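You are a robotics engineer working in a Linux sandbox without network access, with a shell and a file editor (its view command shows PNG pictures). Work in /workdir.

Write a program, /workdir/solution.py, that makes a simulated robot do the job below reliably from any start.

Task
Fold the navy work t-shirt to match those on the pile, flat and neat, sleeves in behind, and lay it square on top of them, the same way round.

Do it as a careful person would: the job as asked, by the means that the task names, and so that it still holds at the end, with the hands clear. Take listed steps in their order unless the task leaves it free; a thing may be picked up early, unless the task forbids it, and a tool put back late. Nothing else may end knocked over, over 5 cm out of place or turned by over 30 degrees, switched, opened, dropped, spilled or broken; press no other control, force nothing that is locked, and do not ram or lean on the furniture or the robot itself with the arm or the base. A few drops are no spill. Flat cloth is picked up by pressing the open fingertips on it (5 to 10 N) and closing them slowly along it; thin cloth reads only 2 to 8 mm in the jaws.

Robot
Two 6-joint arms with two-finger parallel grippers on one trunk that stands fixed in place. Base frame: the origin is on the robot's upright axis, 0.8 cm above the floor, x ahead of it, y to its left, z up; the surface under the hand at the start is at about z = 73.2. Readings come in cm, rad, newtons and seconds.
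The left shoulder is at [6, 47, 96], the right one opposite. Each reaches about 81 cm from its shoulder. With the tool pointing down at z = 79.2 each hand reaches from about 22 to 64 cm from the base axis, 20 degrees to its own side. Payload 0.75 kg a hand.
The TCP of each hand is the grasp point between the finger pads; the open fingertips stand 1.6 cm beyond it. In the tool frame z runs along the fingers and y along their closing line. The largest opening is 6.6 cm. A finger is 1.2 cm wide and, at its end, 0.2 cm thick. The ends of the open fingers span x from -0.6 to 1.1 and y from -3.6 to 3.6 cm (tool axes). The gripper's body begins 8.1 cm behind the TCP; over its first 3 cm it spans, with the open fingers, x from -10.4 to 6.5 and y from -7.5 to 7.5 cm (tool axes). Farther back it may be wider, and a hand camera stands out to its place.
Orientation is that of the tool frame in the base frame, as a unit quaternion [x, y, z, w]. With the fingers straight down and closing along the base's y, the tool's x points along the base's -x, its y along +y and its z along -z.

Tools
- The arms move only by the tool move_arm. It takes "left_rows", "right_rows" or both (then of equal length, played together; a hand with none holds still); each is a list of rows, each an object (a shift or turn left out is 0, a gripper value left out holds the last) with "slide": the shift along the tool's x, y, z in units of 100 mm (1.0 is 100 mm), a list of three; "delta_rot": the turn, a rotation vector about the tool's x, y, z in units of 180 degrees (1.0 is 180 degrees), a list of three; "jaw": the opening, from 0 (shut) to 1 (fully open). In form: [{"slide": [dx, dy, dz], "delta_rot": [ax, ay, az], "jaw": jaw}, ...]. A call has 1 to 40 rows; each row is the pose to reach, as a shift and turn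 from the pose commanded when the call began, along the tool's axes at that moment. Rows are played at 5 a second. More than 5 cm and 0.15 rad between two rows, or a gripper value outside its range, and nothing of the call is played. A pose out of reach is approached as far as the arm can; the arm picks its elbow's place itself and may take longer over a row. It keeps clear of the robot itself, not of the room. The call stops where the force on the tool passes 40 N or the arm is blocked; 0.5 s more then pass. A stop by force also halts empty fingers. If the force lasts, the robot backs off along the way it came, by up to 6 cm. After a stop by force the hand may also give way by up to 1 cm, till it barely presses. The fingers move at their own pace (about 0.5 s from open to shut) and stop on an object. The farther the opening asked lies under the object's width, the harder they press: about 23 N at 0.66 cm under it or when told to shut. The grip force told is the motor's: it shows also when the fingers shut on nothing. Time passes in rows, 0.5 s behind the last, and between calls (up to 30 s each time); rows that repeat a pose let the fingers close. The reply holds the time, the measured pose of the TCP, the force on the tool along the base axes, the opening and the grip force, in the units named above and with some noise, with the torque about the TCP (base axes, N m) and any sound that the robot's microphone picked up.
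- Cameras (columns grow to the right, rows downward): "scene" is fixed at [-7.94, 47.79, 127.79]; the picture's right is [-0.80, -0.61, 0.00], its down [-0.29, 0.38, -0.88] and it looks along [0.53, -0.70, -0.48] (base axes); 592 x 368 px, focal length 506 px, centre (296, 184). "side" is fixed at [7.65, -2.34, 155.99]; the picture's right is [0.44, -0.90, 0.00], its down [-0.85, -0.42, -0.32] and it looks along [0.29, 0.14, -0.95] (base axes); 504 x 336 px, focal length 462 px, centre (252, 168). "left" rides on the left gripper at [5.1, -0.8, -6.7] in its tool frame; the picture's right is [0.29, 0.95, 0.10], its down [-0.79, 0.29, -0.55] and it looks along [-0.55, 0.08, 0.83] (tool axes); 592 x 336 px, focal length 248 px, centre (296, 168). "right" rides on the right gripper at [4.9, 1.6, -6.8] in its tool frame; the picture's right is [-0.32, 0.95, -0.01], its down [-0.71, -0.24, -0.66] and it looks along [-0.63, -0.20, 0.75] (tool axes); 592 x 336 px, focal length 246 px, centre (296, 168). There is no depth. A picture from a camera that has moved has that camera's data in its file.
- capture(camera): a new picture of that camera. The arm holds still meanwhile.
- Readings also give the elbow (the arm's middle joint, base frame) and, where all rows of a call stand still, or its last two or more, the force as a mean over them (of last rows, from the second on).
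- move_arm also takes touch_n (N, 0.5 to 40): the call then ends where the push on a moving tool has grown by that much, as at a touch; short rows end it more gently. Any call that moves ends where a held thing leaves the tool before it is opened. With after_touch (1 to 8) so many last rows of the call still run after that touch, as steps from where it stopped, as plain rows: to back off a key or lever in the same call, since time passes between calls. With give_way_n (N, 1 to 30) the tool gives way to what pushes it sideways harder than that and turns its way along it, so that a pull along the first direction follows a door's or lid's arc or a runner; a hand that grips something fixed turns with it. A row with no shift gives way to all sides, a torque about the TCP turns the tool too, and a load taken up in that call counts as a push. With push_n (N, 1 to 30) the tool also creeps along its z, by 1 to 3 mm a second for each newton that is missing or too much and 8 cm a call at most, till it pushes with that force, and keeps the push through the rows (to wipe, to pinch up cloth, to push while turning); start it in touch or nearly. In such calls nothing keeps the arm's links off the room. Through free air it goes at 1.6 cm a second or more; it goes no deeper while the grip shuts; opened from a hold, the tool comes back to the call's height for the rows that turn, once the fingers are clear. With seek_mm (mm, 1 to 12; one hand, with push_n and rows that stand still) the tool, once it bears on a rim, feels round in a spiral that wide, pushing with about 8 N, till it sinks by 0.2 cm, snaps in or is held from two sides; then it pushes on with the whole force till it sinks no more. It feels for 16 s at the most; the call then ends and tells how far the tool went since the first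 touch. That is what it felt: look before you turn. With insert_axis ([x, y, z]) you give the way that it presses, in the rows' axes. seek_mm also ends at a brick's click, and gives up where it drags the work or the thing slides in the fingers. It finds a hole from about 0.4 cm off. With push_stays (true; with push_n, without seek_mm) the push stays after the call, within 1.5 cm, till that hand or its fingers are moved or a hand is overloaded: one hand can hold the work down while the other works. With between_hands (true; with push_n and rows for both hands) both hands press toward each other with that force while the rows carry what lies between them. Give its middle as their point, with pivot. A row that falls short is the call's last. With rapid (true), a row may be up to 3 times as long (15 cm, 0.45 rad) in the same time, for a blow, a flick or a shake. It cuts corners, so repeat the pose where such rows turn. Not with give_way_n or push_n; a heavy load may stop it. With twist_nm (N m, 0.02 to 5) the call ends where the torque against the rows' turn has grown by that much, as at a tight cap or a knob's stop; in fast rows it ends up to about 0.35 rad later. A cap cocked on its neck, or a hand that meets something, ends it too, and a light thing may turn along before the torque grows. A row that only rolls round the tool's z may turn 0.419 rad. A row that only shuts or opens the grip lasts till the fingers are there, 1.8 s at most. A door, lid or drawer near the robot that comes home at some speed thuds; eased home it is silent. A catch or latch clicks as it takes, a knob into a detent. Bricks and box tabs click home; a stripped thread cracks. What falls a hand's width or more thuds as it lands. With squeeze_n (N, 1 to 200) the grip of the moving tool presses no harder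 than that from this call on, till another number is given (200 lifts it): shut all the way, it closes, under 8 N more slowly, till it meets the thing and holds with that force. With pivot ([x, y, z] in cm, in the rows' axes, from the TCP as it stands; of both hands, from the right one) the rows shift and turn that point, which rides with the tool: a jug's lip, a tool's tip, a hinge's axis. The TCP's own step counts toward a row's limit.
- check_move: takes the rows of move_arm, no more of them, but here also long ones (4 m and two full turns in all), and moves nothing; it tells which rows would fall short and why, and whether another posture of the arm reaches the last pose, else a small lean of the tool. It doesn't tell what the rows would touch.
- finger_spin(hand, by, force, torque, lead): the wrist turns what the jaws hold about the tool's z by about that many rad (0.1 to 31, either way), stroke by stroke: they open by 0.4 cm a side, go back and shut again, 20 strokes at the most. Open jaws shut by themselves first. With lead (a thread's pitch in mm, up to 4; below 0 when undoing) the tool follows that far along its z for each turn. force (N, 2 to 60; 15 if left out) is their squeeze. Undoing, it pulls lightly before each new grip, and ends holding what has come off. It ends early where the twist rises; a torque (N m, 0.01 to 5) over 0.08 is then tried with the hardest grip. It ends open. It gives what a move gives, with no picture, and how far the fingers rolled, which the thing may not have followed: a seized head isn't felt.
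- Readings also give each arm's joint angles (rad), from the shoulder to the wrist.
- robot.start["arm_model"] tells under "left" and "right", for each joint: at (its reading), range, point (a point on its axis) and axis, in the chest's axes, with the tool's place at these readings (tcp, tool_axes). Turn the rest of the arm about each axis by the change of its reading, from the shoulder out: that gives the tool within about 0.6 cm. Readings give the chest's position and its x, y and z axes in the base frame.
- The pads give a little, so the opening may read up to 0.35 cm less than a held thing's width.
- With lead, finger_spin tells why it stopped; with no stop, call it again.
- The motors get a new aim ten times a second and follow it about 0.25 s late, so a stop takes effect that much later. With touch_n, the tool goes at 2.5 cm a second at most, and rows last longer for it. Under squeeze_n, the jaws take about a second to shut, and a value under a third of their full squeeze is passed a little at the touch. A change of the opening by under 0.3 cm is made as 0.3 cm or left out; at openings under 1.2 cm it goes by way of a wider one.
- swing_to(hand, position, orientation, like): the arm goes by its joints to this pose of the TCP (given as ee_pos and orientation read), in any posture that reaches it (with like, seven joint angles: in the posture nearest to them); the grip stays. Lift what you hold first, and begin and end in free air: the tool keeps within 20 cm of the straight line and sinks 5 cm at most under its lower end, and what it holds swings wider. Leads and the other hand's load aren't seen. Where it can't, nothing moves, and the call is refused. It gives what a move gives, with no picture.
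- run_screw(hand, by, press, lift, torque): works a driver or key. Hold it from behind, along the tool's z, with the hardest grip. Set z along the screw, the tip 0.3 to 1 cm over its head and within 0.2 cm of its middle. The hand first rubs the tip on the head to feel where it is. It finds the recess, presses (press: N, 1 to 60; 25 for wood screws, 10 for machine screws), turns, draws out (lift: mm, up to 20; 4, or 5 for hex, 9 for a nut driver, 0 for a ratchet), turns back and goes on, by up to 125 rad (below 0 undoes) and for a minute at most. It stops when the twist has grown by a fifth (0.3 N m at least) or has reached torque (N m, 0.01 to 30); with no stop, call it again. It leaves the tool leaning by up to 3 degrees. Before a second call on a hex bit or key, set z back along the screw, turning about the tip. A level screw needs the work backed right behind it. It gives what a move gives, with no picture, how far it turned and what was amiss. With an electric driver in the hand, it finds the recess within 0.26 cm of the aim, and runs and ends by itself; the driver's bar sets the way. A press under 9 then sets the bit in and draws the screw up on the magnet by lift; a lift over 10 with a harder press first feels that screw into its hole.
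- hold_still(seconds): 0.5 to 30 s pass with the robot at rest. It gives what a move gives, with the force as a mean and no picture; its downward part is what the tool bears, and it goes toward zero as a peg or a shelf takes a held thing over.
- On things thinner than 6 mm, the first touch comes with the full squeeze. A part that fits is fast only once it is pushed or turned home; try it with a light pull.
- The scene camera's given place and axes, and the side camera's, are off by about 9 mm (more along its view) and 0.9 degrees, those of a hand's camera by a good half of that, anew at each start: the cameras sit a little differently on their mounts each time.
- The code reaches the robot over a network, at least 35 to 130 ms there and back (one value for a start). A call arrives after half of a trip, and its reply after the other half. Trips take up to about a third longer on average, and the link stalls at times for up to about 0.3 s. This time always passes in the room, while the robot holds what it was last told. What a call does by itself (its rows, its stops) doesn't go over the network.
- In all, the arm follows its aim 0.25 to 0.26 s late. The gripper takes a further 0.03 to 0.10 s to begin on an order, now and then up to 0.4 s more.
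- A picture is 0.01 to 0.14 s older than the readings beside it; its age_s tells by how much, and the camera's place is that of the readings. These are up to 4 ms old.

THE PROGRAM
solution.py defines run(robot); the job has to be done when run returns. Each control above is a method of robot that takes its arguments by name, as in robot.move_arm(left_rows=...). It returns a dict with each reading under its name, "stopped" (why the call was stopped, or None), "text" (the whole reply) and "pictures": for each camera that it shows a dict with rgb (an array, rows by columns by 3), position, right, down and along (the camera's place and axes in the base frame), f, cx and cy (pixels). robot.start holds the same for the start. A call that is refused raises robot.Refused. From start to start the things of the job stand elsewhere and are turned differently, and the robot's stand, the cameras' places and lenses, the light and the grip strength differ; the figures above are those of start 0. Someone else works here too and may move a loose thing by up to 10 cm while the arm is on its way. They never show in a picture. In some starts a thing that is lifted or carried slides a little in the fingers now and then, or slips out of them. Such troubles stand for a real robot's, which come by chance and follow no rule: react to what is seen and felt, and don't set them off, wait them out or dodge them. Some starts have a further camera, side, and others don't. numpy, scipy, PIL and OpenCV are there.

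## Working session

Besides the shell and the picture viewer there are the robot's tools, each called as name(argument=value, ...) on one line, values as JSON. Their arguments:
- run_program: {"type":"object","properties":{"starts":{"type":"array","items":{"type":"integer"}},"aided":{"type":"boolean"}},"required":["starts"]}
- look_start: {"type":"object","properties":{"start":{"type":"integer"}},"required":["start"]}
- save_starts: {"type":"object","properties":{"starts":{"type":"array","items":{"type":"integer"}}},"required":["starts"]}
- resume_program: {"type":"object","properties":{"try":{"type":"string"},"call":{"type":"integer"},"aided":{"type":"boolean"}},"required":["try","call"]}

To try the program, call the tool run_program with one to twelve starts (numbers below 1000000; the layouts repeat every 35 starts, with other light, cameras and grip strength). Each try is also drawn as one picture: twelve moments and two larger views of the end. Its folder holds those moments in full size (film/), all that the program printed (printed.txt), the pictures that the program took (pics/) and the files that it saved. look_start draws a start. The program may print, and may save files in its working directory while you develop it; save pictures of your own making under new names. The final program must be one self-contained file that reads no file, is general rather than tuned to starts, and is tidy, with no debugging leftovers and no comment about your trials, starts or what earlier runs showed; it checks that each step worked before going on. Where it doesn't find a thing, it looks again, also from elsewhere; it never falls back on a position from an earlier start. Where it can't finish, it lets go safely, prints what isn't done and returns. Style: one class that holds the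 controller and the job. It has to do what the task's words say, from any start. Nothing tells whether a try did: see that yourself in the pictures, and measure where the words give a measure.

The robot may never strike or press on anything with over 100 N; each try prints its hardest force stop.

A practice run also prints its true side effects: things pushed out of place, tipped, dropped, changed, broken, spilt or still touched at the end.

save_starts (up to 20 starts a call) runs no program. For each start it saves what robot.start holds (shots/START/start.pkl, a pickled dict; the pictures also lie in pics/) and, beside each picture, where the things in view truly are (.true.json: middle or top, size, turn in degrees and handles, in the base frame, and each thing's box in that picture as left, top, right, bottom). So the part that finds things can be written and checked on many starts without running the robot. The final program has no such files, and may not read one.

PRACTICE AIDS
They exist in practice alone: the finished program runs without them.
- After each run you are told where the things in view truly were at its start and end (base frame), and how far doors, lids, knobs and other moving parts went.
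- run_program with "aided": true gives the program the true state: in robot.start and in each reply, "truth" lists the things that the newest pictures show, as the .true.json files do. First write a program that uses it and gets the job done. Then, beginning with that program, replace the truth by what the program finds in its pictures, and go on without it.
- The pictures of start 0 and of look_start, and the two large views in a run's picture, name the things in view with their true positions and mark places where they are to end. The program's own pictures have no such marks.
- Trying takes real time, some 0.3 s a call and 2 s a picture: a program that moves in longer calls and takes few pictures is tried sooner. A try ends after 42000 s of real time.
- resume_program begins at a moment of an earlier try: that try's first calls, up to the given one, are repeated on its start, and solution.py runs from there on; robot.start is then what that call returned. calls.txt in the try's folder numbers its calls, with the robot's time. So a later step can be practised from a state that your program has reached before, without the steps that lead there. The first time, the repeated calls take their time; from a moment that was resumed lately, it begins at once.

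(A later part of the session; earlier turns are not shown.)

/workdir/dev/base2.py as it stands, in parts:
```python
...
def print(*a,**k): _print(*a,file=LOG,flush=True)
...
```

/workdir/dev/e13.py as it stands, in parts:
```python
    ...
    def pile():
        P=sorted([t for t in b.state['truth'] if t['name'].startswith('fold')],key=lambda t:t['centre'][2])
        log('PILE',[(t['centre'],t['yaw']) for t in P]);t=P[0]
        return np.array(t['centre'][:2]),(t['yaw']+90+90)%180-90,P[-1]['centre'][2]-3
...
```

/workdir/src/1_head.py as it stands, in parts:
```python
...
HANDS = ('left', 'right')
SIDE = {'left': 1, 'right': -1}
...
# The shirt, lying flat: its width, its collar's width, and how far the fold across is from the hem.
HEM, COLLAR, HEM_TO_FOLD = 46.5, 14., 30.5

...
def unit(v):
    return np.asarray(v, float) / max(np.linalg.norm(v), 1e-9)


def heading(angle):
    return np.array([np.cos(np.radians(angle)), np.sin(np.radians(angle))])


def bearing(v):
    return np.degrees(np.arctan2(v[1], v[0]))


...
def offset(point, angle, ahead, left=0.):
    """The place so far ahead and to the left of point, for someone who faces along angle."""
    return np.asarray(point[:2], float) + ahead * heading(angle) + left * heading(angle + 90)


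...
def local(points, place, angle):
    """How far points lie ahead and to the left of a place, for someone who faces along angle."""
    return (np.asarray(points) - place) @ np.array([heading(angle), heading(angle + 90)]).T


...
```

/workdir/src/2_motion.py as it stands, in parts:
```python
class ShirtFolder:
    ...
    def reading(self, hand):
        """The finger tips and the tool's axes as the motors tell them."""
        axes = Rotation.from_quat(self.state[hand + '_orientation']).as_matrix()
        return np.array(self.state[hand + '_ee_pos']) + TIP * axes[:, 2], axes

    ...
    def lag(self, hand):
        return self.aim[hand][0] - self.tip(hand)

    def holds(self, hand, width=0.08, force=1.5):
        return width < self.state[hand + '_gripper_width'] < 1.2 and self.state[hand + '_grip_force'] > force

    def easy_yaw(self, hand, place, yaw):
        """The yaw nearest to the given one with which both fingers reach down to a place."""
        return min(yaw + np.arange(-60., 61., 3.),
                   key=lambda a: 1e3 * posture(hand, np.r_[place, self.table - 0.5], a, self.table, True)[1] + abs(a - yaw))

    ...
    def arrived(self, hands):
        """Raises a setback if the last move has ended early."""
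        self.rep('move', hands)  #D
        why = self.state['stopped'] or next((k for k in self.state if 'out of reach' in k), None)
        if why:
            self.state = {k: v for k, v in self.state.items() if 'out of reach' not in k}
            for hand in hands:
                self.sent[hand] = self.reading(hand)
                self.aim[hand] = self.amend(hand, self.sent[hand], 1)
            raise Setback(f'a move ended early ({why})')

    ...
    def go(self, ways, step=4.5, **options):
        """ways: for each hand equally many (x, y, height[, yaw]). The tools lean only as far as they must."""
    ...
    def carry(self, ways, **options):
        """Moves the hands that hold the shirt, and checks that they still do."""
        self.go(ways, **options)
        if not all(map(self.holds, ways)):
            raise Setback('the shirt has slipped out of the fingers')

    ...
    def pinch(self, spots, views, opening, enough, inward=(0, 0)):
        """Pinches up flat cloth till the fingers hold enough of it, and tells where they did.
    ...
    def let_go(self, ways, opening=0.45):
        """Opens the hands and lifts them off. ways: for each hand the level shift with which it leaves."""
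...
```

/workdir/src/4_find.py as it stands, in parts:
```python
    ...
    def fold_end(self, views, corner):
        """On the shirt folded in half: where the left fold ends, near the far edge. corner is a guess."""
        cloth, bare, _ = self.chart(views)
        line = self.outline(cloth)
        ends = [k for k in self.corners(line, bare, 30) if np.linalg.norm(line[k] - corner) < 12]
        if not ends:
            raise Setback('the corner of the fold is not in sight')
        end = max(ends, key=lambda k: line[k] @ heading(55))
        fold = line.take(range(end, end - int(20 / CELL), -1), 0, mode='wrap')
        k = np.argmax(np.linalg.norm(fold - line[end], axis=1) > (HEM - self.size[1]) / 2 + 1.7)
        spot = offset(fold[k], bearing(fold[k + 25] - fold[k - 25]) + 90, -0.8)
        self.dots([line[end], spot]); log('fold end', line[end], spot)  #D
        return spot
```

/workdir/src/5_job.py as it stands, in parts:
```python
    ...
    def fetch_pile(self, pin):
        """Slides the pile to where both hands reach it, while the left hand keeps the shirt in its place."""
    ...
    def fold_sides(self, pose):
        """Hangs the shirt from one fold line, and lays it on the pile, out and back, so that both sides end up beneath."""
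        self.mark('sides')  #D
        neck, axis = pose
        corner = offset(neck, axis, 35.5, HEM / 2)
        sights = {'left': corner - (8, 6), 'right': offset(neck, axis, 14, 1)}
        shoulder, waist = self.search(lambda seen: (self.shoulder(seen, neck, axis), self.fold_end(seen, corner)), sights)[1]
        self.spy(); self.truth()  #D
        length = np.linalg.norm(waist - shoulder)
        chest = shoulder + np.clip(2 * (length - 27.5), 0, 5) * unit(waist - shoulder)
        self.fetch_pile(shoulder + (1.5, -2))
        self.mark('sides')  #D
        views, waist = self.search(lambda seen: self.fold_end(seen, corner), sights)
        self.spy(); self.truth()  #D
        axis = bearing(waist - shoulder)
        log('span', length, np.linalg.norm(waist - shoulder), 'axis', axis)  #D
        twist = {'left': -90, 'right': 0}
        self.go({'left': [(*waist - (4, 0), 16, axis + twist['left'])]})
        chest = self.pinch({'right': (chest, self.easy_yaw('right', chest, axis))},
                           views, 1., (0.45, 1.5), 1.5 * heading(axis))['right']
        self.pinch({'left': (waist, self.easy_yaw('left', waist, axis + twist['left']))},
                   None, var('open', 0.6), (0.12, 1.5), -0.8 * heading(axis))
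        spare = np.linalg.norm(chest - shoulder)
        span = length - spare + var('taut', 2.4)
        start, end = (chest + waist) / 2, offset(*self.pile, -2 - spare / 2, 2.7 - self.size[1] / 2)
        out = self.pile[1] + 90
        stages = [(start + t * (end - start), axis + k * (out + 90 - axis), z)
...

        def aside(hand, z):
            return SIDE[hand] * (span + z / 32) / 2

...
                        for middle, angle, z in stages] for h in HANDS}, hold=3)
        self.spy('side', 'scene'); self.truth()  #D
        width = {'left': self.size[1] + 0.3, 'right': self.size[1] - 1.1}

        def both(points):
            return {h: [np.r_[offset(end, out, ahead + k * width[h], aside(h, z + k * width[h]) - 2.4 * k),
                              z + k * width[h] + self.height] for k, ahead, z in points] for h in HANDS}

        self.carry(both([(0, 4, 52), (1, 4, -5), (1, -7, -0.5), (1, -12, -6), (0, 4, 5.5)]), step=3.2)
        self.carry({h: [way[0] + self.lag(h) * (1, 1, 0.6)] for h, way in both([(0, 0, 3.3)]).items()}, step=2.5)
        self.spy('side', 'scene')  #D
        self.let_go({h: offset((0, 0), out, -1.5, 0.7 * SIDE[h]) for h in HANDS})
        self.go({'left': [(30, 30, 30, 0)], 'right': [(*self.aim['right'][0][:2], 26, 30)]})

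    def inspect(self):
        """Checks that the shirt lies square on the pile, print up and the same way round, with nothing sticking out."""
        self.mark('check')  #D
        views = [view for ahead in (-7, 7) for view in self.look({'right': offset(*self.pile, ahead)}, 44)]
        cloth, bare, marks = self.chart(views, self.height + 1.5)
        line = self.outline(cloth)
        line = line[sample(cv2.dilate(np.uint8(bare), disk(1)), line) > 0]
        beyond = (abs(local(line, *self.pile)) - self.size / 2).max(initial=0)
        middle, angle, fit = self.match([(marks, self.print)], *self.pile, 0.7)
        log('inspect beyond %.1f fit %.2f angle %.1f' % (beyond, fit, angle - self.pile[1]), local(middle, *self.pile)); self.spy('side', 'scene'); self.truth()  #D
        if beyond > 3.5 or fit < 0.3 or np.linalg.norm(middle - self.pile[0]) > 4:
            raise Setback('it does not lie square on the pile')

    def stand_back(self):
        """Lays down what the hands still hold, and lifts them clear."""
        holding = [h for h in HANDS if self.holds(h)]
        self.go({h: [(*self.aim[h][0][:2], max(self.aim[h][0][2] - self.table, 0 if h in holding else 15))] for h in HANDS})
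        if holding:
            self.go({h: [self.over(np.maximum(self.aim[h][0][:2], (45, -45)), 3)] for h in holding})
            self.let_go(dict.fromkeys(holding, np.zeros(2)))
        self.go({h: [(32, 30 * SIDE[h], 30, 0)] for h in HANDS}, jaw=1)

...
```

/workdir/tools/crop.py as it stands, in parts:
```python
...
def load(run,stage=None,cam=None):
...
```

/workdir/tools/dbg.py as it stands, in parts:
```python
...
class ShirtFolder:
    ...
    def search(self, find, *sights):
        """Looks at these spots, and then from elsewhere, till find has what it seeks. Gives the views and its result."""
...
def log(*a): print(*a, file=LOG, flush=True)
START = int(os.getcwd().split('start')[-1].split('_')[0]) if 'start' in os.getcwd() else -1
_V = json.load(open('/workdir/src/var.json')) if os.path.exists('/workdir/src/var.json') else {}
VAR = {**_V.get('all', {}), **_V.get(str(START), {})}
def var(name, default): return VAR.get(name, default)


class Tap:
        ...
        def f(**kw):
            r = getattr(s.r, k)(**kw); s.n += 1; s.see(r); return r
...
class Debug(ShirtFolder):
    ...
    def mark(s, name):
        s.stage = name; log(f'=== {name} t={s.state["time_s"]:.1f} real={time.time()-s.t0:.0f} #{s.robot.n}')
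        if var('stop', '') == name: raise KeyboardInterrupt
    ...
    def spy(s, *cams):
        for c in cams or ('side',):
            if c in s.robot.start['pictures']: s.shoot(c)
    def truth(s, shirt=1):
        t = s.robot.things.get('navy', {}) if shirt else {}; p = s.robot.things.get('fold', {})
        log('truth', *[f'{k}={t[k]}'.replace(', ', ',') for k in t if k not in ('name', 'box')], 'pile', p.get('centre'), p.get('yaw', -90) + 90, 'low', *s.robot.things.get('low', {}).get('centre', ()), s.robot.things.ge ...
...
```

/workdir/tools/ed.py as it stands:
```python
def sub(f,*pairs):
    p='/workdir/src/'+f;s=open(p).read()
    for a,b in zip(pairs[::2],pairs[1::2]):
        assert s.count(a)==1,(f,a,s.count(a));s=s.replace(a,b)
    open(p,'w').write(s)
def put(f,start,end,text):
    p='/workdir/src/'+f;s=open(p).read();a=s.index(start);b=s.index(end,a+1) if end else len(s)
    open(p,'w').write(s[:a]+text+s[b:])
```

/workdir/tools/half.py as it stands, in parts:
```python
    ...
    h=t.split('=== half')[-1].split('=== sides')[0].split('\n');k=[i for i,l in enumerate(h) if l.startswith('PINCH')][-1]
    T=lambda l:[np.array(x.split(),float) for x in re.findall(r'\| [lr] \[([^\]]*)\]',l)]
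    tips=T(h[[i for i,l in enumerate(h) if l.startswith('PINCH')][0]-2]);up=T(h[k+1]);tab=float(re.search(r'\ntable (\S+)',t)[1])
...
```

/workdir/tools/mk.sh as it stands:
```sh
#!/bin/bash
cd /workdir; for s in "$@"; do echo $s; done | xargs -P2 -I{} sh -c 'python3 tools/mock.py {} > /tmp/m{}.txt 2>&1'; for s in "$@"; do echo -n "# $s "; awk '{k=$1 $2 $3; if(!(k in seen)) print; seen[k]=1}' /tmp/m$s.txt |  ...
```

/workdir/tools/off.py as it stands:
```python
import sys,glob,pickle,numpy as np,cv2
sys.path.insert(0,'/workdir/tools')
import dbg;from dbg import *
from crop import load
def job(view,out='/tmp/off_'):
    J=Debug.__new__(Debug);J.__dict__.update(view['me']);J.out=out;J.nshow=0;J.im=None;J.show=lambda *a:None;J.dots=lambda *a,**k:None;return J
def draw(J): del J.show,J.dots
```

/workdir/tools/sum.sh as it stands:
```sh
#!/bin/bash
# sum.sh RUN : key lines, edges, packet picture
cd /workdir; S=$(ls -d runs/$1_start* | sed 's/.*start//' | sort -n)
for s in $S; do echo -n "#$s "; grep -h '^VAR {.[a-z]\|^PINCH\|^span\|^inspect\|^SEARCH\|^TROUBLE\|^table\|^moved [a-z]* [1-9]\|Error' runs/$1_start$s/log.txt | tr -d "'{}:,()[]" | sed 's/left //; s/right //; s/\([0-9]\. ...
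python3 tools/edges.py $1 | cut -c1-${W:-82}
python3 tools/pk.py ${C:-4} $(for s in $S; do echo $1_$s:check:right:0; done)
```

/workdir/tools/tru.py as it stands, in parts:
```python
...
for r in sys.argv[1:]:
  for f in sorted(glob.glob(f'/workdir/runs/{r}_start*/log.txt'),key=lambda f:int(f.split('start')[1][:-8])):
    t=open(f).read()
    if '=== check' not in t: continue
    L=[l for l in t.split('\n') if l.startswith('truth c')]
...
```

View /workdir/view/a.png

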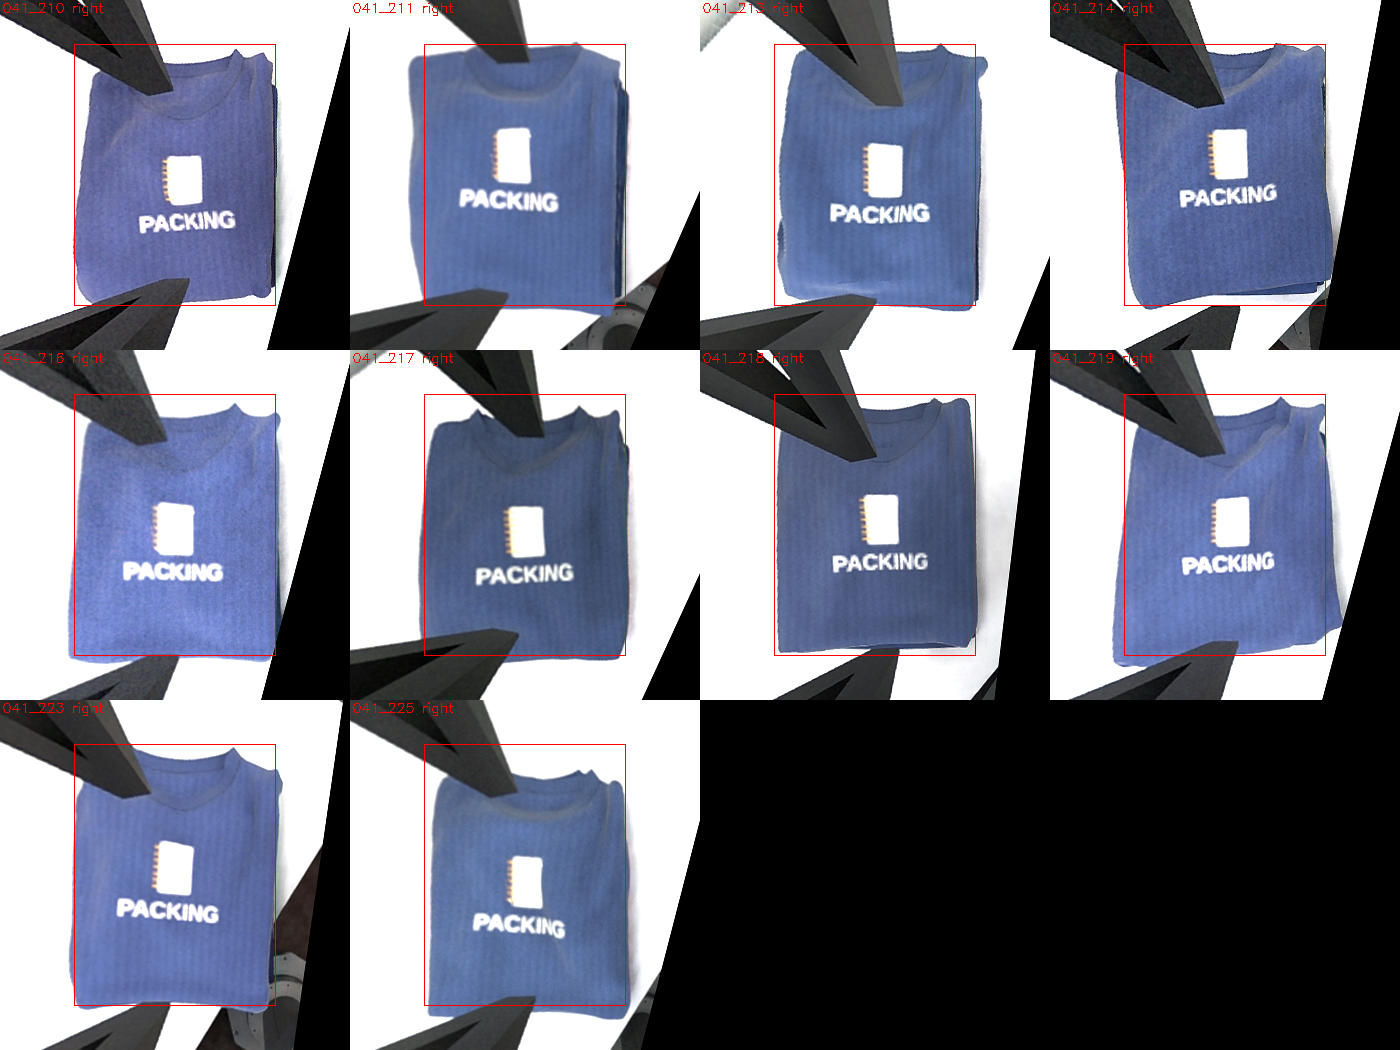

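```bash
cd /workdir && python3 tools/tru.py 041; python3 - <<'E'
import sys;sys.path.insert(0,'/workdir/tools')
from off import *
import re
R=[]
for d in sorted(glob.glob('runs/040_start*'))+sorted(glob.glob('runs/041_start*')):
    V=load(d[5:],'check',['right'])
    if not V: continue
    v=V[0];p=v['things']['fold'];P=(np.array(p['centre'][:2]),p['yaw']+90);b=v['me']['pile'];f=load(d[5:],'fetch',['right'])[-1]['things']['fold']
    t=open(d+'/log.txt').read().split('=== check')[0].split('\n');T=lambda l:np.array([np.array(x.split(),float) for x in re.findall(r'\| [lr] \[([^\]]*)\]',l)])
    tips=T(t[-4]);r=np.r_[local(b[0],*P),b[1]-P[1],local(f['centre'][:2],*P),local(tips[:,:2],*b).ravel(),tips[:,2],local(v['things']['navy']['neck'][:2],*P)];R.append(r)
    print(d[5:].replace('start',''),' '.join('%.1f'%x for x in r))
print('belief err xya, moved xy, left tip xy, right tip xy, z z, neck');print(np.mean(R,0).round(1),np.std(R,0).round(1))
E
```

```text
 210  14.2  11.0 -17.9  11.4 -16.4 -13.6  15.8 -14.3  17.0  -0.9  -1.5  -0.1   5.8   8.6   0.7  14.4  -5.1
 211  16.7  16.4 -19.5  12.4 -19.6 -11.8  15.7 -13.7  18.6   0.8  -1.5   1.4   5.5   4.8   1.3   8.3  -3.3
 213  17.3  11.2 -16.5  11.8 -18.5 -13.1  16.0 -15.8  19.4  -0.7  -0.8   0.6   7.0   4.7  -3.1   9.5  -3.8
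 214  14.9  14.7 -17.7  10.2 -14.9 -15.7  18.4 -14.1  18.2  -1.4  -0.4  -0.7   6.0   8.7   2.4  12.7  -6.4
 216  14.7  13.7 -19.0  15.0 -18.2 -13.3  14.5 -14.6  16.0  -0.3  -2.5   0.4   4.6   7.2   3.3  11.5  -4.9
 217  13.5  13.4 -21.7  13.6 -18.6 -13.2  14.6 -13.3  15.3   0.2  -4.3   0.4   5.3   0.3   1.6   9.3  -3.6
 218  16.3  12.7 -17.4  12.2 -16.2 -13.8  17.2 -14.5  18.2  -1.4  -0.2  -0.7   4.9   8.5   2.6  14.3  -5.4
 219  14.6  12.2 -20.3  13.1 -14.5 -17.1  16.1 -14.5  16.4  -0.3  -2.5  -0.2   4.9   4.4   4.2  11.7  -7.2
 223  17.1  11.5 -18.5  11.9 -18.4 -13.7  14.8 -14.5  17.0  -0.1  -2.0   0.3   5.8   8.2   0.5  10.1  -5.2
 225  15.2  12.6 -19.0  12.1 -18.8 -14.2  13.1 -14.0  15.6  -1.7  -2.7  -0.5   5.3   8.4   2.6   8.4  -4.0
      topL        botL        botR        topR        neck        centre      top   hemR        hemL
 med  15.0  12.6 -18.7  12.2 -18.3 -13.6  15.7 -14.4  17.0  -0.5  -1.8   0.1   5.4   7.7   2.0  10.8  -5.0
 std   1.2   1.6   1.4   1.2   1.7   1.4   1.4   0.6   1.3   0.8   1.2   0.6   0.7   2.6   1.9   2.1   1.2
040_159 -0.0 0.3 1.4 0.0 0.0 -17.1 -10.8 12.3 -11.1 6.3 6.5 17.9 0.7
040_203 -0.5 -0.9 -1.5 0.0 0.0 -15.4 -10.2 11.1 -10.9 6.6 6.5 14.1 0.1
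040_215 -0.7 -0.9 0.3 0.0 0.0 -16.4 -11.3 12.2 -10.8 6.1 6.4 17.9 -1.1
040_220 -0.1 -0.4 -1.5 0.0 0.0 -16.6 -11.1 11.5 -11.0 6.3 6.4 17.2 0.1
040_230 -0.4 0.8 0.0 0.0 0.0 -16.3 -11.0 12.8 -11.1 7.0 6.8 19.7 0.0
040_241 -0.7 -1.1 1.2 -0.1 0.1 -15.8 -10.5 12.1 -10.9 7.0 6.8 16.3 1.3
040_256 -1.1 -0.2 0.0 0.0 0.0 -16.6 -11.0 12.2 -11.1 6.3 6.3 16.1 2.1
040_276 -0.4 -0.5 -1.6 0.0 0.0 -15.7 -10.6 11.4 -11.1 6.7 6.6 15.3 1.5
040_292 -0.1 -1.4 -2.2 0.0 0.0 -15.2 -10.6 11.4 -10.9 6.1 6.1 15.4 0.9
040_352 0.3 -0.2 -1.1 0.0 0.0 -16.2 -11.0 11.6 -10.8 7.0 6.4 16.1 0.6
040_84 -0.6 -0.5 0.6 0.1 0.2 -16.0 -9.9 11.9 -10.7 6.6 6.4 16.2 0.9
040_94 -1.1 -0.2 2.6 0.0 0.0 -17.7 -10.9 10.7 -10.9 6.9 6.6 18.8 1.0
041_210 -0.3 -0.5 2.0 0.0 0.0 -16.9 -10.9 12.7 -10.9 6.5 6.5 17.0 -0.9
041_211 -0.3 0.3 1.9 0.0 0.0 -18.8 -10.6 9.9 -11.0 6.7 6.4 18.4 0.7
041_213 -0.8 -1.2 0.2 0.0 0.0 -17.4 -10.7 12.0 -11.2 5.9 6.3 19.1 -0.7
041_214 0.3 -0.1 1.1 0.0 0.0 -17.8 -10.0 9.1 -11.0 6.9 6.4 17.4 -1.6
041_216 -0.5 -0.8 1.9 0.0 0.0 -17.6 -10.2 9.9 -10.8 6.6 6.3 16.0 -0.2
041_217 -0.0 -0.3 -1.5 0.1 0.1 -17.1 -10.4 11.5 -11.0 6.2 6.5 15.3 -0.0
041_218 -0.6 0.1 1.2 0.0 0.0 -15.7 -10.6 11.9 -11.1 6.6 6.6 17.8 -1.4
041_219 0.1 -0.3 -0.6 0.1 0.1 -17.4 -10.4 11.6 -11.0 6.5 6.4 16.2 -0.4
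041_223 0.3 0.1 -2.1 0.0 0.0 -17.7 -10.5 10.4 -11.1 6.6 6.5 16.8 -0.2
041_225 -1.2 -0.3 1.8 -0.1 0.1 -16.7 -10.4 12.6 -10.8 7.1 6.5 15.4 -1.6
belief err xya, moved xy, left tip xy, right tip xy, z z, neck
[ -0.4  -0.4   0.2   0.    0.  -16.7 -10.6  11.5 -11.    6.6   6.5  16.8   0.1] [0.4 0.5 1.5 0.  0.  0.9 0.4 0.9 0.1 0.3 0.2 1.4 1. ]
```

```bash
cd /workdir && python3 - <<'E'
import sys,json;sys.path.insert(0,'tools')
from ed import *
sub('2_motion.py',"width=0.08, force=1.5","width=0.04, force=1.5",
"""            for hand in hands:
                self.sent[hand] = self.reading(hand)""","""            for hand in HANDS if self.state['stopped'] else hands:
                self.sent[hand] = self.reading(hand)""")
put('5_job.py',"        length = np.linalg.norm(waist - shoulder)\n","    def inspect","""        length = np.linalg.norm(waist - shoulder)
        chest = shoulder + np.clip(1.2 * (length - 25.6), 0, 6) * unit(waist - shoulder)
        self.fetch_pile(shoulder + (1.5, -2))
        self.mark('sides')  #D
        views, waist = self.search(lambda seen: self.fold_end(seen, corner), sights)
        self.spy(); self.truth()  #D
        axis = bearing(waist - shoulder)
        log('span', length, np.linalg.norm(waist - shoulder), 'axis', axis)  #D
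        twist = {'left': -90, 'right': 0}
        self.go({'left': [(*waist - (4, 0), 16, axis + twist['left'])]})
        chest = self.pinch({'right': (chest, self.easy_yaw('right', chest, axis))},
                           views, 1., (0.41, 1.5), 1.5 * heading(axis))['right']
        self.pinch({'left': (waist, self.easy_yaw('left', waist, axis + twist['left']))},
                   None, 0.72, (0.12, 1.5), -0.8 * heading(axis))
        spare = np.linalg.norm(chest - shoulder)
        start, end = (chest + waist) / 2, offset(*self.pile, -1.2 - spare / 2, 2.7 - self.size[1] / 2)
        out = self.pile[1] + 90
        stages = [(start + t * (end - start), axis + k * (out + 90 - axis), z)
                  for t, k, z in ((0, 0.15, 20), (0, 0.4, 56 + self.height), (1, 1, 55 + self.height))]

        def aside(hand, z, taut=2.4):
            return SIDE[hand] * (length - spare + taut + z / var('zt', 32)) / 2

        self.carry({h: [(*offset(middle, angle, aside(h, z)), z, angle + twist[h])
                        for middle, angle, z in stages] for h in HANDS}, hold=var('wait', 3))
        self.spy('side', 'scene'); self.truth()  #D
        width = {'left': self.size[1] - 0.3, 'right': self.size[1] - 0.8}

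        def both(points):
            return {h: [np.r_[offset(end, out, ahead + k * width[h], aside(h, z + k * width[h], *taut) - 2.4 * k),
                              z + k * width[h] + self.height] for k, ahead, z, *taut in points] for h in HANDS}

        self.carry(both([(0, 4, 52), (1, 4, -5), (1, -7, -0.5), (1, -12, -6), (0, 4, 5.5)]), step=3.2)
        behind = {h: np.r_[self.lag(h)[:2] @ heading(out) * heading(out), 0.6 * self.lag(h)[2]] for h in HANDS}
        self.carry({h: way + behind[h] for h, way in both([(0, 0, 3.3, 3), (0, 0, 3.1, var('rest', 0))]).items()}, step=2.5)
        self.spy('side', 'scene', 'left', 'right')  #D
        self.let_go({'left': offset((0, 0), out, -0.4, 0.7), 'right': offset((0, 0), out, -1.5, -0.7)})
        self.go({'left': [(30, 30, 30, 0)], 'right': [(*self.aim['right'][0][:2], 26, 30)]})

""")
sub('5_job.py',"holding = [h for h in HANDS if self.holds(h)]","holding = [h for h in HANDS if self.holds(h, -1)] if any(map(self.holds, HANDS)) else []")
sub('4_find.py',"+ 90, -0.8)","+ 90, -1.2)")
sub('1_head.py',"14., 30.5","14., 30.9")
S=[226,227,228,231,232,233,235,236,237,239,240,242]
json.dump({str(k):{'rest':(0,1)[i%2],'zt':(32,200)[i//2%2],'wait':8} for i,k in enumerate(S)},open('src/var.json','w'))
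E
tools/build.sh; tools/mk.sh 5 | tail -1
```

```text
done t= 184.9
```

run_program(starts=[226,227,228,231,232,233,235,236,237,239,240,242], aided=true)

```text
start 226: the program ran to its end; ended at 252 s after 171 calls; force stops 0; side effects: none; picture: runs/042_start226/film.png
truly, at the start (base frame, cm): navy work t-shirt middle [41.8, 6.7, 76.7], its own corners (two of the hem, then the upper outer ends) [[31.0, -9.8, 75.1], [24.8, 19.2, 75.4], [45.4, 30.7, 75.4], [46.9, -11.7, 77.4]], the middle of its top edge [54.3, 12.2, 75.8], 32% lying open; folded work t-shirt middle [40.6, -34.7, 77.9], turned -85.0 degrees; folded work t-shirt middle [41.1, -34.8, 75.9], turned -87.0 degrees
truly, at the end (base frame, cm): navy work t-shirt middle [37.4, -34.8, 80.2], its own corners (two of the hem, then the upper outer ends) [[47.0, -27.8, 79.1], [49.5, -35.4, 79.0], [45.4, -34.4, 79.3], [46.9, -31.5, 79.5]], the middle of its top edge [55.9, -30.5, 79.0], 30% lying open; folded work t-shirt middle [37.8, -34.7, 77.9], turned -76.0 degrees; folded work t-shirt middle [38.4, -35.3, 75.9], turned -78.0 degrees

start 227: the program ran to its end; ended at 108 s after 85 calls; force stops 0; side effects: work tee is still touched; picture: runs/042_start227/film.png
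truly, at the start (base frame, cm): navy work t-shirt middle [47.4, 21.2, 76.6], its own corners (two of the hem, then the upper outer ends) [[34.6, 6.3, 75.1], [32.1, 35.9, 75.3], [54.0, 44.6, 75.3], [50.1, 2.4, 77.3]], the middle of its top edge [60.5, 25.1, 75.7], 32% lying open
truly, at the end (base frame, cm): navy work t-shirt middle [22.2, 29.7, 65.5], its own corners (two of the hem, then the upper outer ends) [[19.7, 26.1, 67.0], [45.2, 33.1, 75.9], [27.7, 38.9, 75.0], [23.9, 23.0, 31.5]], the middle of its top edge [23.6, 31.2, 56.3], 15% lying open; folded work t-shirt middle [54.0, -30.9, 77.8], turned -85.0 degrees; folded work t-shirt middle [54.3, -32.1, 75.8], turned -88.0 degrees
The shirt is not neatly folded on the pile: a move ended early (stopped in row 16 (right hand): the held thing left the tool; the commanded pose is now the measured one).

start 228: the program ran to its end; ended at 223 s after 152 calls; force stops 0; side effects: none; picture: runs/042_start228/film.png
truly, at the start (base frame, cm): navy work t-shirt middle [40.7, 5.9, 76.4], its own corners (two of the hem, then the upper outer ends) [[26.6, -7.8, 74.9], [26.7, 21.9, 75.2], [49.3, 28.6, 75.2], [41.7, -13.1, 77.2]], the middle of its top edge [54.1, 8.6, 75.6], 32% lying open; folded work t-shirt middle [47.9, -45.5, 77.7], turned -89.0 degrees
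truly, at the end (base frame, cm): navy work t-shirt middle [47.0, -44.3, 79.8], its own corners (two of the hem, then the upper outer ends) [[58.1, -38.7, 78.8], [61.3, -51.1, 78.8], [54.1, -41.4, 79.5], [53.8, -42.5, 78.7]], the middle of its top edge [65.0, -45.7, 78.8], 30% lying open; folded work t-shirt middle [47.3, -44.1, 77.7], turned -89.0 degrees; folded work t-shirt middle [48.7, -44.5, 75.6], turned -90.0 degrees

start 231: the program ran to its end; ended at 240 s after 167 calls; force stops 0; side effects: none; picture: runs/042_start231/film.png
truly, at the start (base frame, cm): navy work t-shirt middle [36.2, -8.9, 76.0], its own corners (two of the hem, then the upper outer ends) [[23.5, -23.9, 74.5], [20.9, 5.7, 74.8], [42.7, 14.5, 74.8], [39.0, -27.8, 76.8]], the middle of its top edge [49.3, -5.0, 75.2], 32% lying open
truly, at the end (base frame, cm): navy work t-shirt middle [49.3, -50.6, 79.4], its own corners (two of the hem, then the upper outer ends) [[62.8, -41.4, 78.8], [60.9, -55.2, 78.5], [56.8, -52.4, 79.8], [56.7, -49.4, 78.6]], the middle of its top edge [67.2, -54.3, 78.4], 30% lying open; folded work t-shirt middle [49.2, -51.1, 77.3], turned -97.0 degrees; folded work t-shirt middle [50.3, -52.8, 75.2], turned -97.0 degrees

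start 232: the program ran to its end; ended at 237 s after 158 calls; force stops 0; side effects: none; picture: runs/042_start232/film.png
truly, at the start (base frame, cm): navy work t-shirt middle [41.8, 15.9, 74.9], its own corners (two of the hem, then the upper outer ends) [[32.9, -1.6, 73.3], [23.5, 26.5, 73.6], [42.7, 40.2, 73.6], [48.9, -1.8, 75.6]], the middle of its top edge [53.7, 22.8, 74.0], 32% lying open
truly, at the end (base frame, cm): navy work t-shirt middle [45.2, -30.4, 78.3], its own corners (two of the hem, then the upper outer ends) [[54.7, -26.6, 77.8], [58.3, -38.5, 78.3], [53.3, -29.7, 78.3], [51.4, -31.7, 77.2]], the middle of its top edge [63.5, -31.8, 77.2], 30% lying open; folded work t-shirt middle [45.9, -30.0, 76.1], turned -92.0 degrees; folded work t-shirt middle [46.8, -31.7, 74.0], turned -93.0 degrees

start 233: the program ran to its end; ended at 213 s after 149 calls; force stops 0; side effects: none; picture: runs/042_start233/film.png
truly, at the start (base frame, cm): navy work t-shirt middle [44.5, -7.0, 75.9], its own corners (two of the hem, then the upper outer ends) [[29.7, -19.9, 74.3], [31.4, 9.7, 74.6], [54.3, 15.2, 74.6], [44.5, -26.0, 76.6]], the middle of its top edge [58.1, -5.0, 75.0], 32% lying open; folded work t-shirt middle [46.6, -46.5, 77.1], turned -108.0 degrees
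truly, at the end (base frame, cm): navy work t-shirt middle [45.7, -46.9, 79.3], its own corners (two of the hem, then the upper outer ends) [[62.5, -43.6, 78.2], [56.2, -53.7, 78.2], [53.1, -45.9, 79.8], [51.2, -47.2, 78.2]], the middle of its top edge [62.2, -55.5, 77.2], 30% lying open; folded work t-shirt middle [45.0, -46.6, 77.1], turned -110.0 degrees; folded work t-shirt middle [45.8, -46.9, 75.1], turned -113.0 degrees

start 235: the program ran to its end; ended at 231 s after 163 calls; force stops 0; side effects: none; picture: runs/042_start235/film.png
truly, at the start (base frame, cm): navy work t-shirt middle [41.9, 9.7, 75.2], its own corners (two of the hem, then the upper outer ends) [[30.7, -6.5, 73.7], [25.1, 22.7, 73.9], [46.0, 33.6, 73.9], [46.6, -8.8, 75.9]], the middle of its top edge [54.5, 14.9, 74.3], 31% lying open; folded work t-shirt middle [48.1, -34.4, 76.4], turned -80.0 degrees; folded work t-shirt middle [48.5, -34.9, 74.4], turned -83.0 degrees; punch comb middle [56.6, 72.0, 77.0], turned -96.0 degrees
truly, at the end (base frame, cm): navy work t-shirt middle [47.1, -33.2, 78.6], its own corners (two of the hem, then the upper outer ends) [[56.9, -26.9, 78.2], [64.3, -37.9, 77.5], [55.8, -28.6, 78.0], [53.2, -33.2, 77.5]], the middle of its top edge [64.9, -30.3, 77.6], 30% lying open; folded work t-shirt middle [48.8, -32.3, 76.4], turned -79.0 degrees; folded work t-shirt middle [49.1, -33.5, 74.4], turned -80.0 degrees

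start 236: the program ran to its end; ended at 260 s after 159 calls; force stops 0; side effects: none; picture: runs/042_start236/film.png
truly, at the start (base frame, cm): navy work t-shirt middle [38.3, 3.0, 75.5], its own corners (two of the hem, then the upper outer ends) [[27.3, -13.3, 73.9], [21.4, 15.8, 74.2], [42.1, 27.0, 74.2], [43.2, -15.4, 76.2]], the middle of its top edge [50.9, 8.4, 74.6], 32% lying open
truly, at the end (base frame, cm): navy work t-shirt middle [51.7, -59.0, 77.5], its own corners (two of the hem, then the upper outer ends) [[54.9, -49.8, 80.4], [59.2, -67.6, 75.5], [56.9, -58.6, 75.3], [59.0, -48.8, 77.8]], the middle of its top edge [60.9, -63.2, 73.9], 18% lying open; folded work t-shirt middle [40.9, -42.9, 76.7], turned -88.0 degrees; folded work t-shirt middle [41.8, -42.1, 74.7], turned -92.0 degrees
The shirt is not neatly folded on the pile: a move ended early (stopped in row 38 (left hand): the held thing left the tool; the commanded pose is now the measured one).

start 237: the program ran to its end; ended at 239 s after 166 calls; force stops 0; side effects: none; picture: runs/042_start237/film.png
truly, at the start (base frame, cm): navy work t-shirt middle [48.2, 3.9, 76.5], its own corners (two of the hem, then the upper outer ends) [[34.8, -10.5, 74.9], [33.6, 19.2, 75.2], [55.8, 26.9, 75.2], [50.1, -15.1, 77.2]], the middle of its top edge [61.5, 7.2, 75.6], 32% lying open
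truly, at the end (base frame, cm): navy work t-shirt middle [56.2, -43.0, 79.9], its own corners (two of the hem, then the upper outer ends) [[66.8, -40.6, 79.2], [68.6, -51.3, 79.9], [63.8, -41.2, 79.7], [62.6, -44.7, 78.8]], the middle of its top edge [74.4, -46.8, 78.8], 30% lying open; folded work t-shirt middle [57.6, -43.6, 77.7], turned -100.0 degrees; folded work t-shirt middle [58.8, -45.2, 75.6], turned -101.0 degrees

start 239: the program ran to its end; ended at 247 s after 165 calls; force stops 0; side effects: none; picture: runs/042_start239/film.png
truly, at the start (base frame, cm): navy work t-shirt middle [42.0, 5.8, 75.4], its own corners (two of the hem, then the upper outer ends) [[30.6, -10.1, 73.9], [25.5, 19.1, 74.1], [46.6, 29.7, 74.2], [46.4, -12.7, 76.1]], the middle of its top edge [54.8, 10.8, 74.5], 32% lying open; folded work t-shirt middle [46.9, -39.2, 76.6], turned -83.0 degrees; folded work t-shirt middle [47.3, -39.5, 74.6], turned -85.0 degrees
truly, at the end (base frame, cm): navy work t-shirt middle [45.0, -38.8, 78.9], its own corners (two of the hem, then the upper outer ends) [[55.3, -33.2, 78.0], [60.7, -44.5, 78.9], [53.2, -33.5, 79.4], [50.9, -38.9, 77.7]], the middle of its top edge [62.3, -35.7, 77.8], 29% lying open; folded work t-shirt middle [46.2, -38.5, 76.6], turned -79.0 degrees; folded work t-shirt middle [46.4, -39.4, 74.6], turned -81.0 degrees

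start 240: the program ran to its end; ended at 227 s after 166 calls; force stops 0; side effects: none; picture: runs/042_start240/film.png
truly, at the start (base frame, cm): navy work t-shirt middle [46.3, 2.4, 76.3], its own corners (two of the hem, then the upper outer ends) [[33.7, -12.7, 74.7], [30.8, 16.9, 75.0], [52.6, 25.9, 75.0], [49.2, -16.4, 77.0]], the middle of its top edge [59.4, 6.5, 75.4], 32% lying open
truly, at the end (base frame, cm): navy work t-shirt middle [43.3, -38.6, 79.7], its own corners (two of the hem, then the upper outer ends) [[56.1, -35.7, 79.6], [53.7, -47.8, 79.2], [49.7, -37.5, 79.3], [51.1, -39.1, 79.3]], the middle of its top edge [61.0, -44.9, 78.6], 31% lying open; folded work t-shirt middle [43.9, -38.4, 77.5], turned -105.0 degrees; folded work t-shirt middle [44.5, -39.7, 75.4], turned -106.0 degrees

start 242: the program ran to its end; ended at 224 s after 156 calls; force stops 0; side effects: none; picture: runs/042_start242/film.png
truly, at the start (base frame, cm): navy work t-shirt middle [40.2, -5.1, 76.4], its own corners (two of the hem, then the upper outer ends) [[26.6, -19.3, 74.8], [25.7, 10.3, 75.1], [48.1, 17.8, 75.1], [41.9, -24.1, 77.1]], the middle of its top edge [53.5, -2.0, 75.5], 32% lying open; folded work t-shirt middle [56.4, -49.3, 77.6], turned -75.0 degrees; folded work t-shirt middle [56.9, -49.5, 75.5], turned -77.0 degrees
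truly, at the end (base frame, cm): navy work t-shirt middle [55.6, -52.2, 79.8], its own corners (two of the hem, then the upper outer ends) [[66.9, -45.9, 79.1], [70.8, -54.7, 78.7], [61.0, -47.3, 80.8], [60.3, -50.8, 78.6]], the middle of its top edge [73.1, -48.2, 78.7], 28% lying open; folded work t-shirt middle [55.5, -51.5, 77.6], turned -76.0 degrees; folded work t-shirt middle [56.5, -51.7, 75.5], turned -77.0 degrees
```

```bash
cd /workdir && cp -r src old/src_042; tools/sum.sh 042 2>&1 | cut -c1-220 | head -150
```

```text
#226 VAR rest 0 zt 32 wait 8;edge 17.09;spr 0 0.23/19 0.2/20;hal 0 0.43/20 0.62/2;len 28.72 axis 19.68;sid 0 0.7/11;sid 0 0.43/20;bey 1.8;
#227 VAR rest 1 zt 32 wait 8;edge 23.57;spr 0 0.2/33 0.16/33;TROUBLE a move ended early stopped in row 16 hand the held thing the tool; the commanded pose is now the measured one;
#228 VAR rest 0 zt 200 wait 8;edge 19.53;spr 0 0.19/27 0.17/27;hal 0 0.36/20 0.36/26;len 26.58 axis 19.96;sid 0 0.72/20;sid 0 0.46/22;bey 2.6;
#231 VAR rest 1 zt 200 wait 8;edge 16.79;spr 0 0.25/33 0.18/32;hal 0 0.34/33 0.47/8;SEARCH the corner of the fold is not in sight;SEARCH the corner of the fold is not in sight;len 28.29 axis 16.99;sid 0 0.54/33;sid 0 0.3
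#232 VAR rest 0 zt 32 wait 8;edge 20.8 ;spr 0 0.19/22 0.24/22;hal 0 0.35/21 0.51/2;len 27.69 axis 23.04;sid 0 0.7/14;sid 0 0.38/21;bey 2.0;
#233 VAR rest 1 zt 32 wait 8;edge 24.77;spr 0 0.23/26 0.17/27;hal 0 0.32/26 0.34/27;len 28.43 axis 19.17;sid 0 0.67/18;sid 0 0.34/27;bey 2.0;
#235 VAR rest 0 zt 200 wait 8;edge 18.04;spr 0 0.19/33 0.19/33;hal 0 0.35/32 0.38/10;len 27.92 axis 13.85;sid 0 0.58/20;sid 0 0.32/32;bey 2.9;
#236 VAR rest 1 zt 200 wait 8;edge 17.74;spr 0 0.24/32 0.16/33;hal 0 0.38/12 0.32/32;len 28.33 axis 19.30;sid 0 0.65/15;sid 0 0.65/6;TROUBLE a move ended early stopped in row 38 hand the held thing left the tool; the com
#237 VAR rest 0 zt 32 wait 8;edge 25.87;spr 0 0.24/30 0.17/30;hal 0 0.37/31 0.37/30;len 28.25 axis 21.54;sid 0 0.58/23;sid 0 0.37/30;bey 2.4;
#239 VAR rest 1 zt 32 wait 8;edge 18.3;spr 0 0.21/32 0.16/32;hal 0 0.34/27 0.34/33;len 27.20 axis 19.06;sid 0 0.68/24;sid 0 0.31/33;bey 1.4;
#240 VAR rest 0 zt 200 wait 8;edge 23.83;spr 0 0.21/32 0.18/32;hal 0 0.36/33 0.36/33;len 29.32 axis 12.63;sid 0 0.66/27;sid 0 0.36/33;bey 3.0;
#242 VAR rest 1 zt 200 wait 8;edge 18.41;spr 0 0.23/22 0.19/23;hal 0 0.42/23 0.42/14;len 26.21 axis 12.61;sid 0 0.63/15;sid 0 0.4/23;bey 0.5;
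      left(col mid fold)  right(col mid fold) bottom(l r) tips(l r) print x y a | 
 226  14.6  15.1  14.3 -15.3 -15.0   nan -18.0 -17.7  18.8  18.6   2.1   0.4  -1.0
 228  15.0  15.6  16.3 -14.1 -14.0 -14.6 -17.3 -16.6  18.2  17.6   1.1   0.2   1.0
 231  16.2  16.6  15.5 -14.3 -14.4 -14.9 -18.1 -17.5  18.7  17.6   1.8  -0.5  -0.4
 232  15.0  15.0  15.3 -14.2 -14.5 -15.1 -18.2 -17.2  18.9  18.2   1.8  -1.3  -1.6
 233  14.2  14.8  15.7 -15.0 -14.3 -14.1 -16.2 -17.3  19.3  18.2   2.0   1.3  -5.3
 235  14.6  15.3  14.8 -15.1 -15.1 -14.7 -20.2 -17.7  16.9  17.6  -0.6  -1.1   1.5
 237  14.8  15.1  15.5 -14.7 -14.7 -14.5 -18.7 -17.7  17.6  18.1   0.2   0.6   2.1
 239  13.6  14.4  14.4 -15.1 -14.8 -14.2 -19.3 -18.3  16.8  16.9   0.3  -0.8  -1.3
 240  14.9  14.5  13.9 -15.1   nan   nan -17.7 -17.8  17.9  17.0   1.1  -1.5  -1.7
 242  13.5  13.7  13.2 -14.1 -14.7 -14.9 -16.4 -16.8  18.3  18.0   1.0   0.1   0.6
mean  14.7  15.0  15.1 -14.9 -14.7 -14.6 -18.0 -17.6  18.2  17.8   1.1  -0.2  -0.7
 std   0.7   0.7   0.9   0.5   0.3   0.3   1.2   0.5   0.8   0.5   0.8   0.9   2.0
```

```bash
cd /workdir && python3 tools/tru.py 042; cat src/var.json; wc src/*.py
```

```text
 226  17.2  14.3 -17.4  12.7 -16.0 -14.3  15.9 -13.4  18.6  -0.3  -0.4  -0.0   5.6  10.6   4.5  11.2  -3.5
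 228  15.0  14.6 -17.3  13.5 -15.8 -14.8  15.7 -15.7  17.7  -1.9  -0.3  -0.2   4.6  10.9   5.2  13.9  -7.2
 231  14.9  17.0 -16.8  10.2 -15.7 -14.3  16.6 -13.1  18.3  -1.0   0.0   0.5   5.7  12.3  11.3  12.1  -2.6
 232  16.4  12.3 -16.3  13.8 -16.1 -15.2  16.4 -15.6  17.7  -1.2  -0.7  -0.4   5.0   8.7   3.7  12.7  -8.1
 233  17.0  13.8 -13.9  15.1 -16.9 -12.4  16.5 -16.6  19.2  -2.5   0.8  -0.0   4.6  15.4   8.8  13.0  -2.8
 235  13.9  13.2 -19.5  11.7 -16.9 -15.1  14.5 -16.2  16.2  -1.1  -1.8  -0.6   4.7   9.0   3.8  14.1  -8.5
 237  14.5  14.6 -16.9  13.6 -16.9 -14.1  15.7 -13.7  17.1  -0.2  -1.5   0.3   5.9   8.5   4.6  12.2  -5.7
 239  15.5  12.9 -17.9  12.3 -17.3 -12.9  15.0 -15.2  16.3  -0.3  -1.2  -0.1   5.1   9.9   3.5  13.1  -8.7
 240  15.9  15.6 -17.0  12.6 -15.5 -16.4  15.3 -16.1  18.2  -1.9  -0.5  -0.3   5.0  11.1   5.8  11.9  -6.5
 242  16.6  12.9 -17.0  10.9 -15.7 -14.6  15.9 -15.1  17.9  -1.1  -0.1  -0.7   5.3  12.4   2.7  14.1  -6.8
      topL        botL        botR        topR        neck        centre      top   hemR        hemL
 med  15.7  14.1 -17.0  12.7 -16.1 -14.5  15.8 -15.4  17.8  -1.1  -0.5  -0.1   5.1  10.7   4.5  12.8  -6.7
 std   1.1   1.4   1.3   1.4   0.6   1.1   0.6   1.2   0.9   0.7   0.7   0.4   0.4   2.0   2.5   0.9   2.2
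{"226": {"rest": 0, "zt": 32, "wait": 8}, "227": {"rest": 1, "zt": 32, "wait": 8}, "228": {"rest": 0, "zt": 200, "wait": 8}, "231": {"rest": 1, "zt": 200, "wait": 8}, "232": {"rest": 0, "zt": 32, "wait": 8}, "233": {"rest": 1, "zt": 32, "wait": 8}, "235": {"rest": 0, "zt": 200, "wait": 8}, "236": {"rest": 1, "zt": 200, "wait": 8}, "237": {"rest": 0, "zt": 32, "wait": 8}, "239": {"rest": 1, "zt": 32, "wait": 8}, "240": {"rest": 0, "zt": 200, "wait": 8}, "242": {"rest": 1, "zt": 200, "wait": 8}}  150   957  6600 src/1_head.py
  188  1289 10464 src/2_motion.py
  164  1119  9779 src/3_vision.py
  135  1125  8461 src/4_find.py
  305  2146 17385 src/5_job.py
   70   464  4046 src/9_debug.py
 1012  7100 56735 total
```

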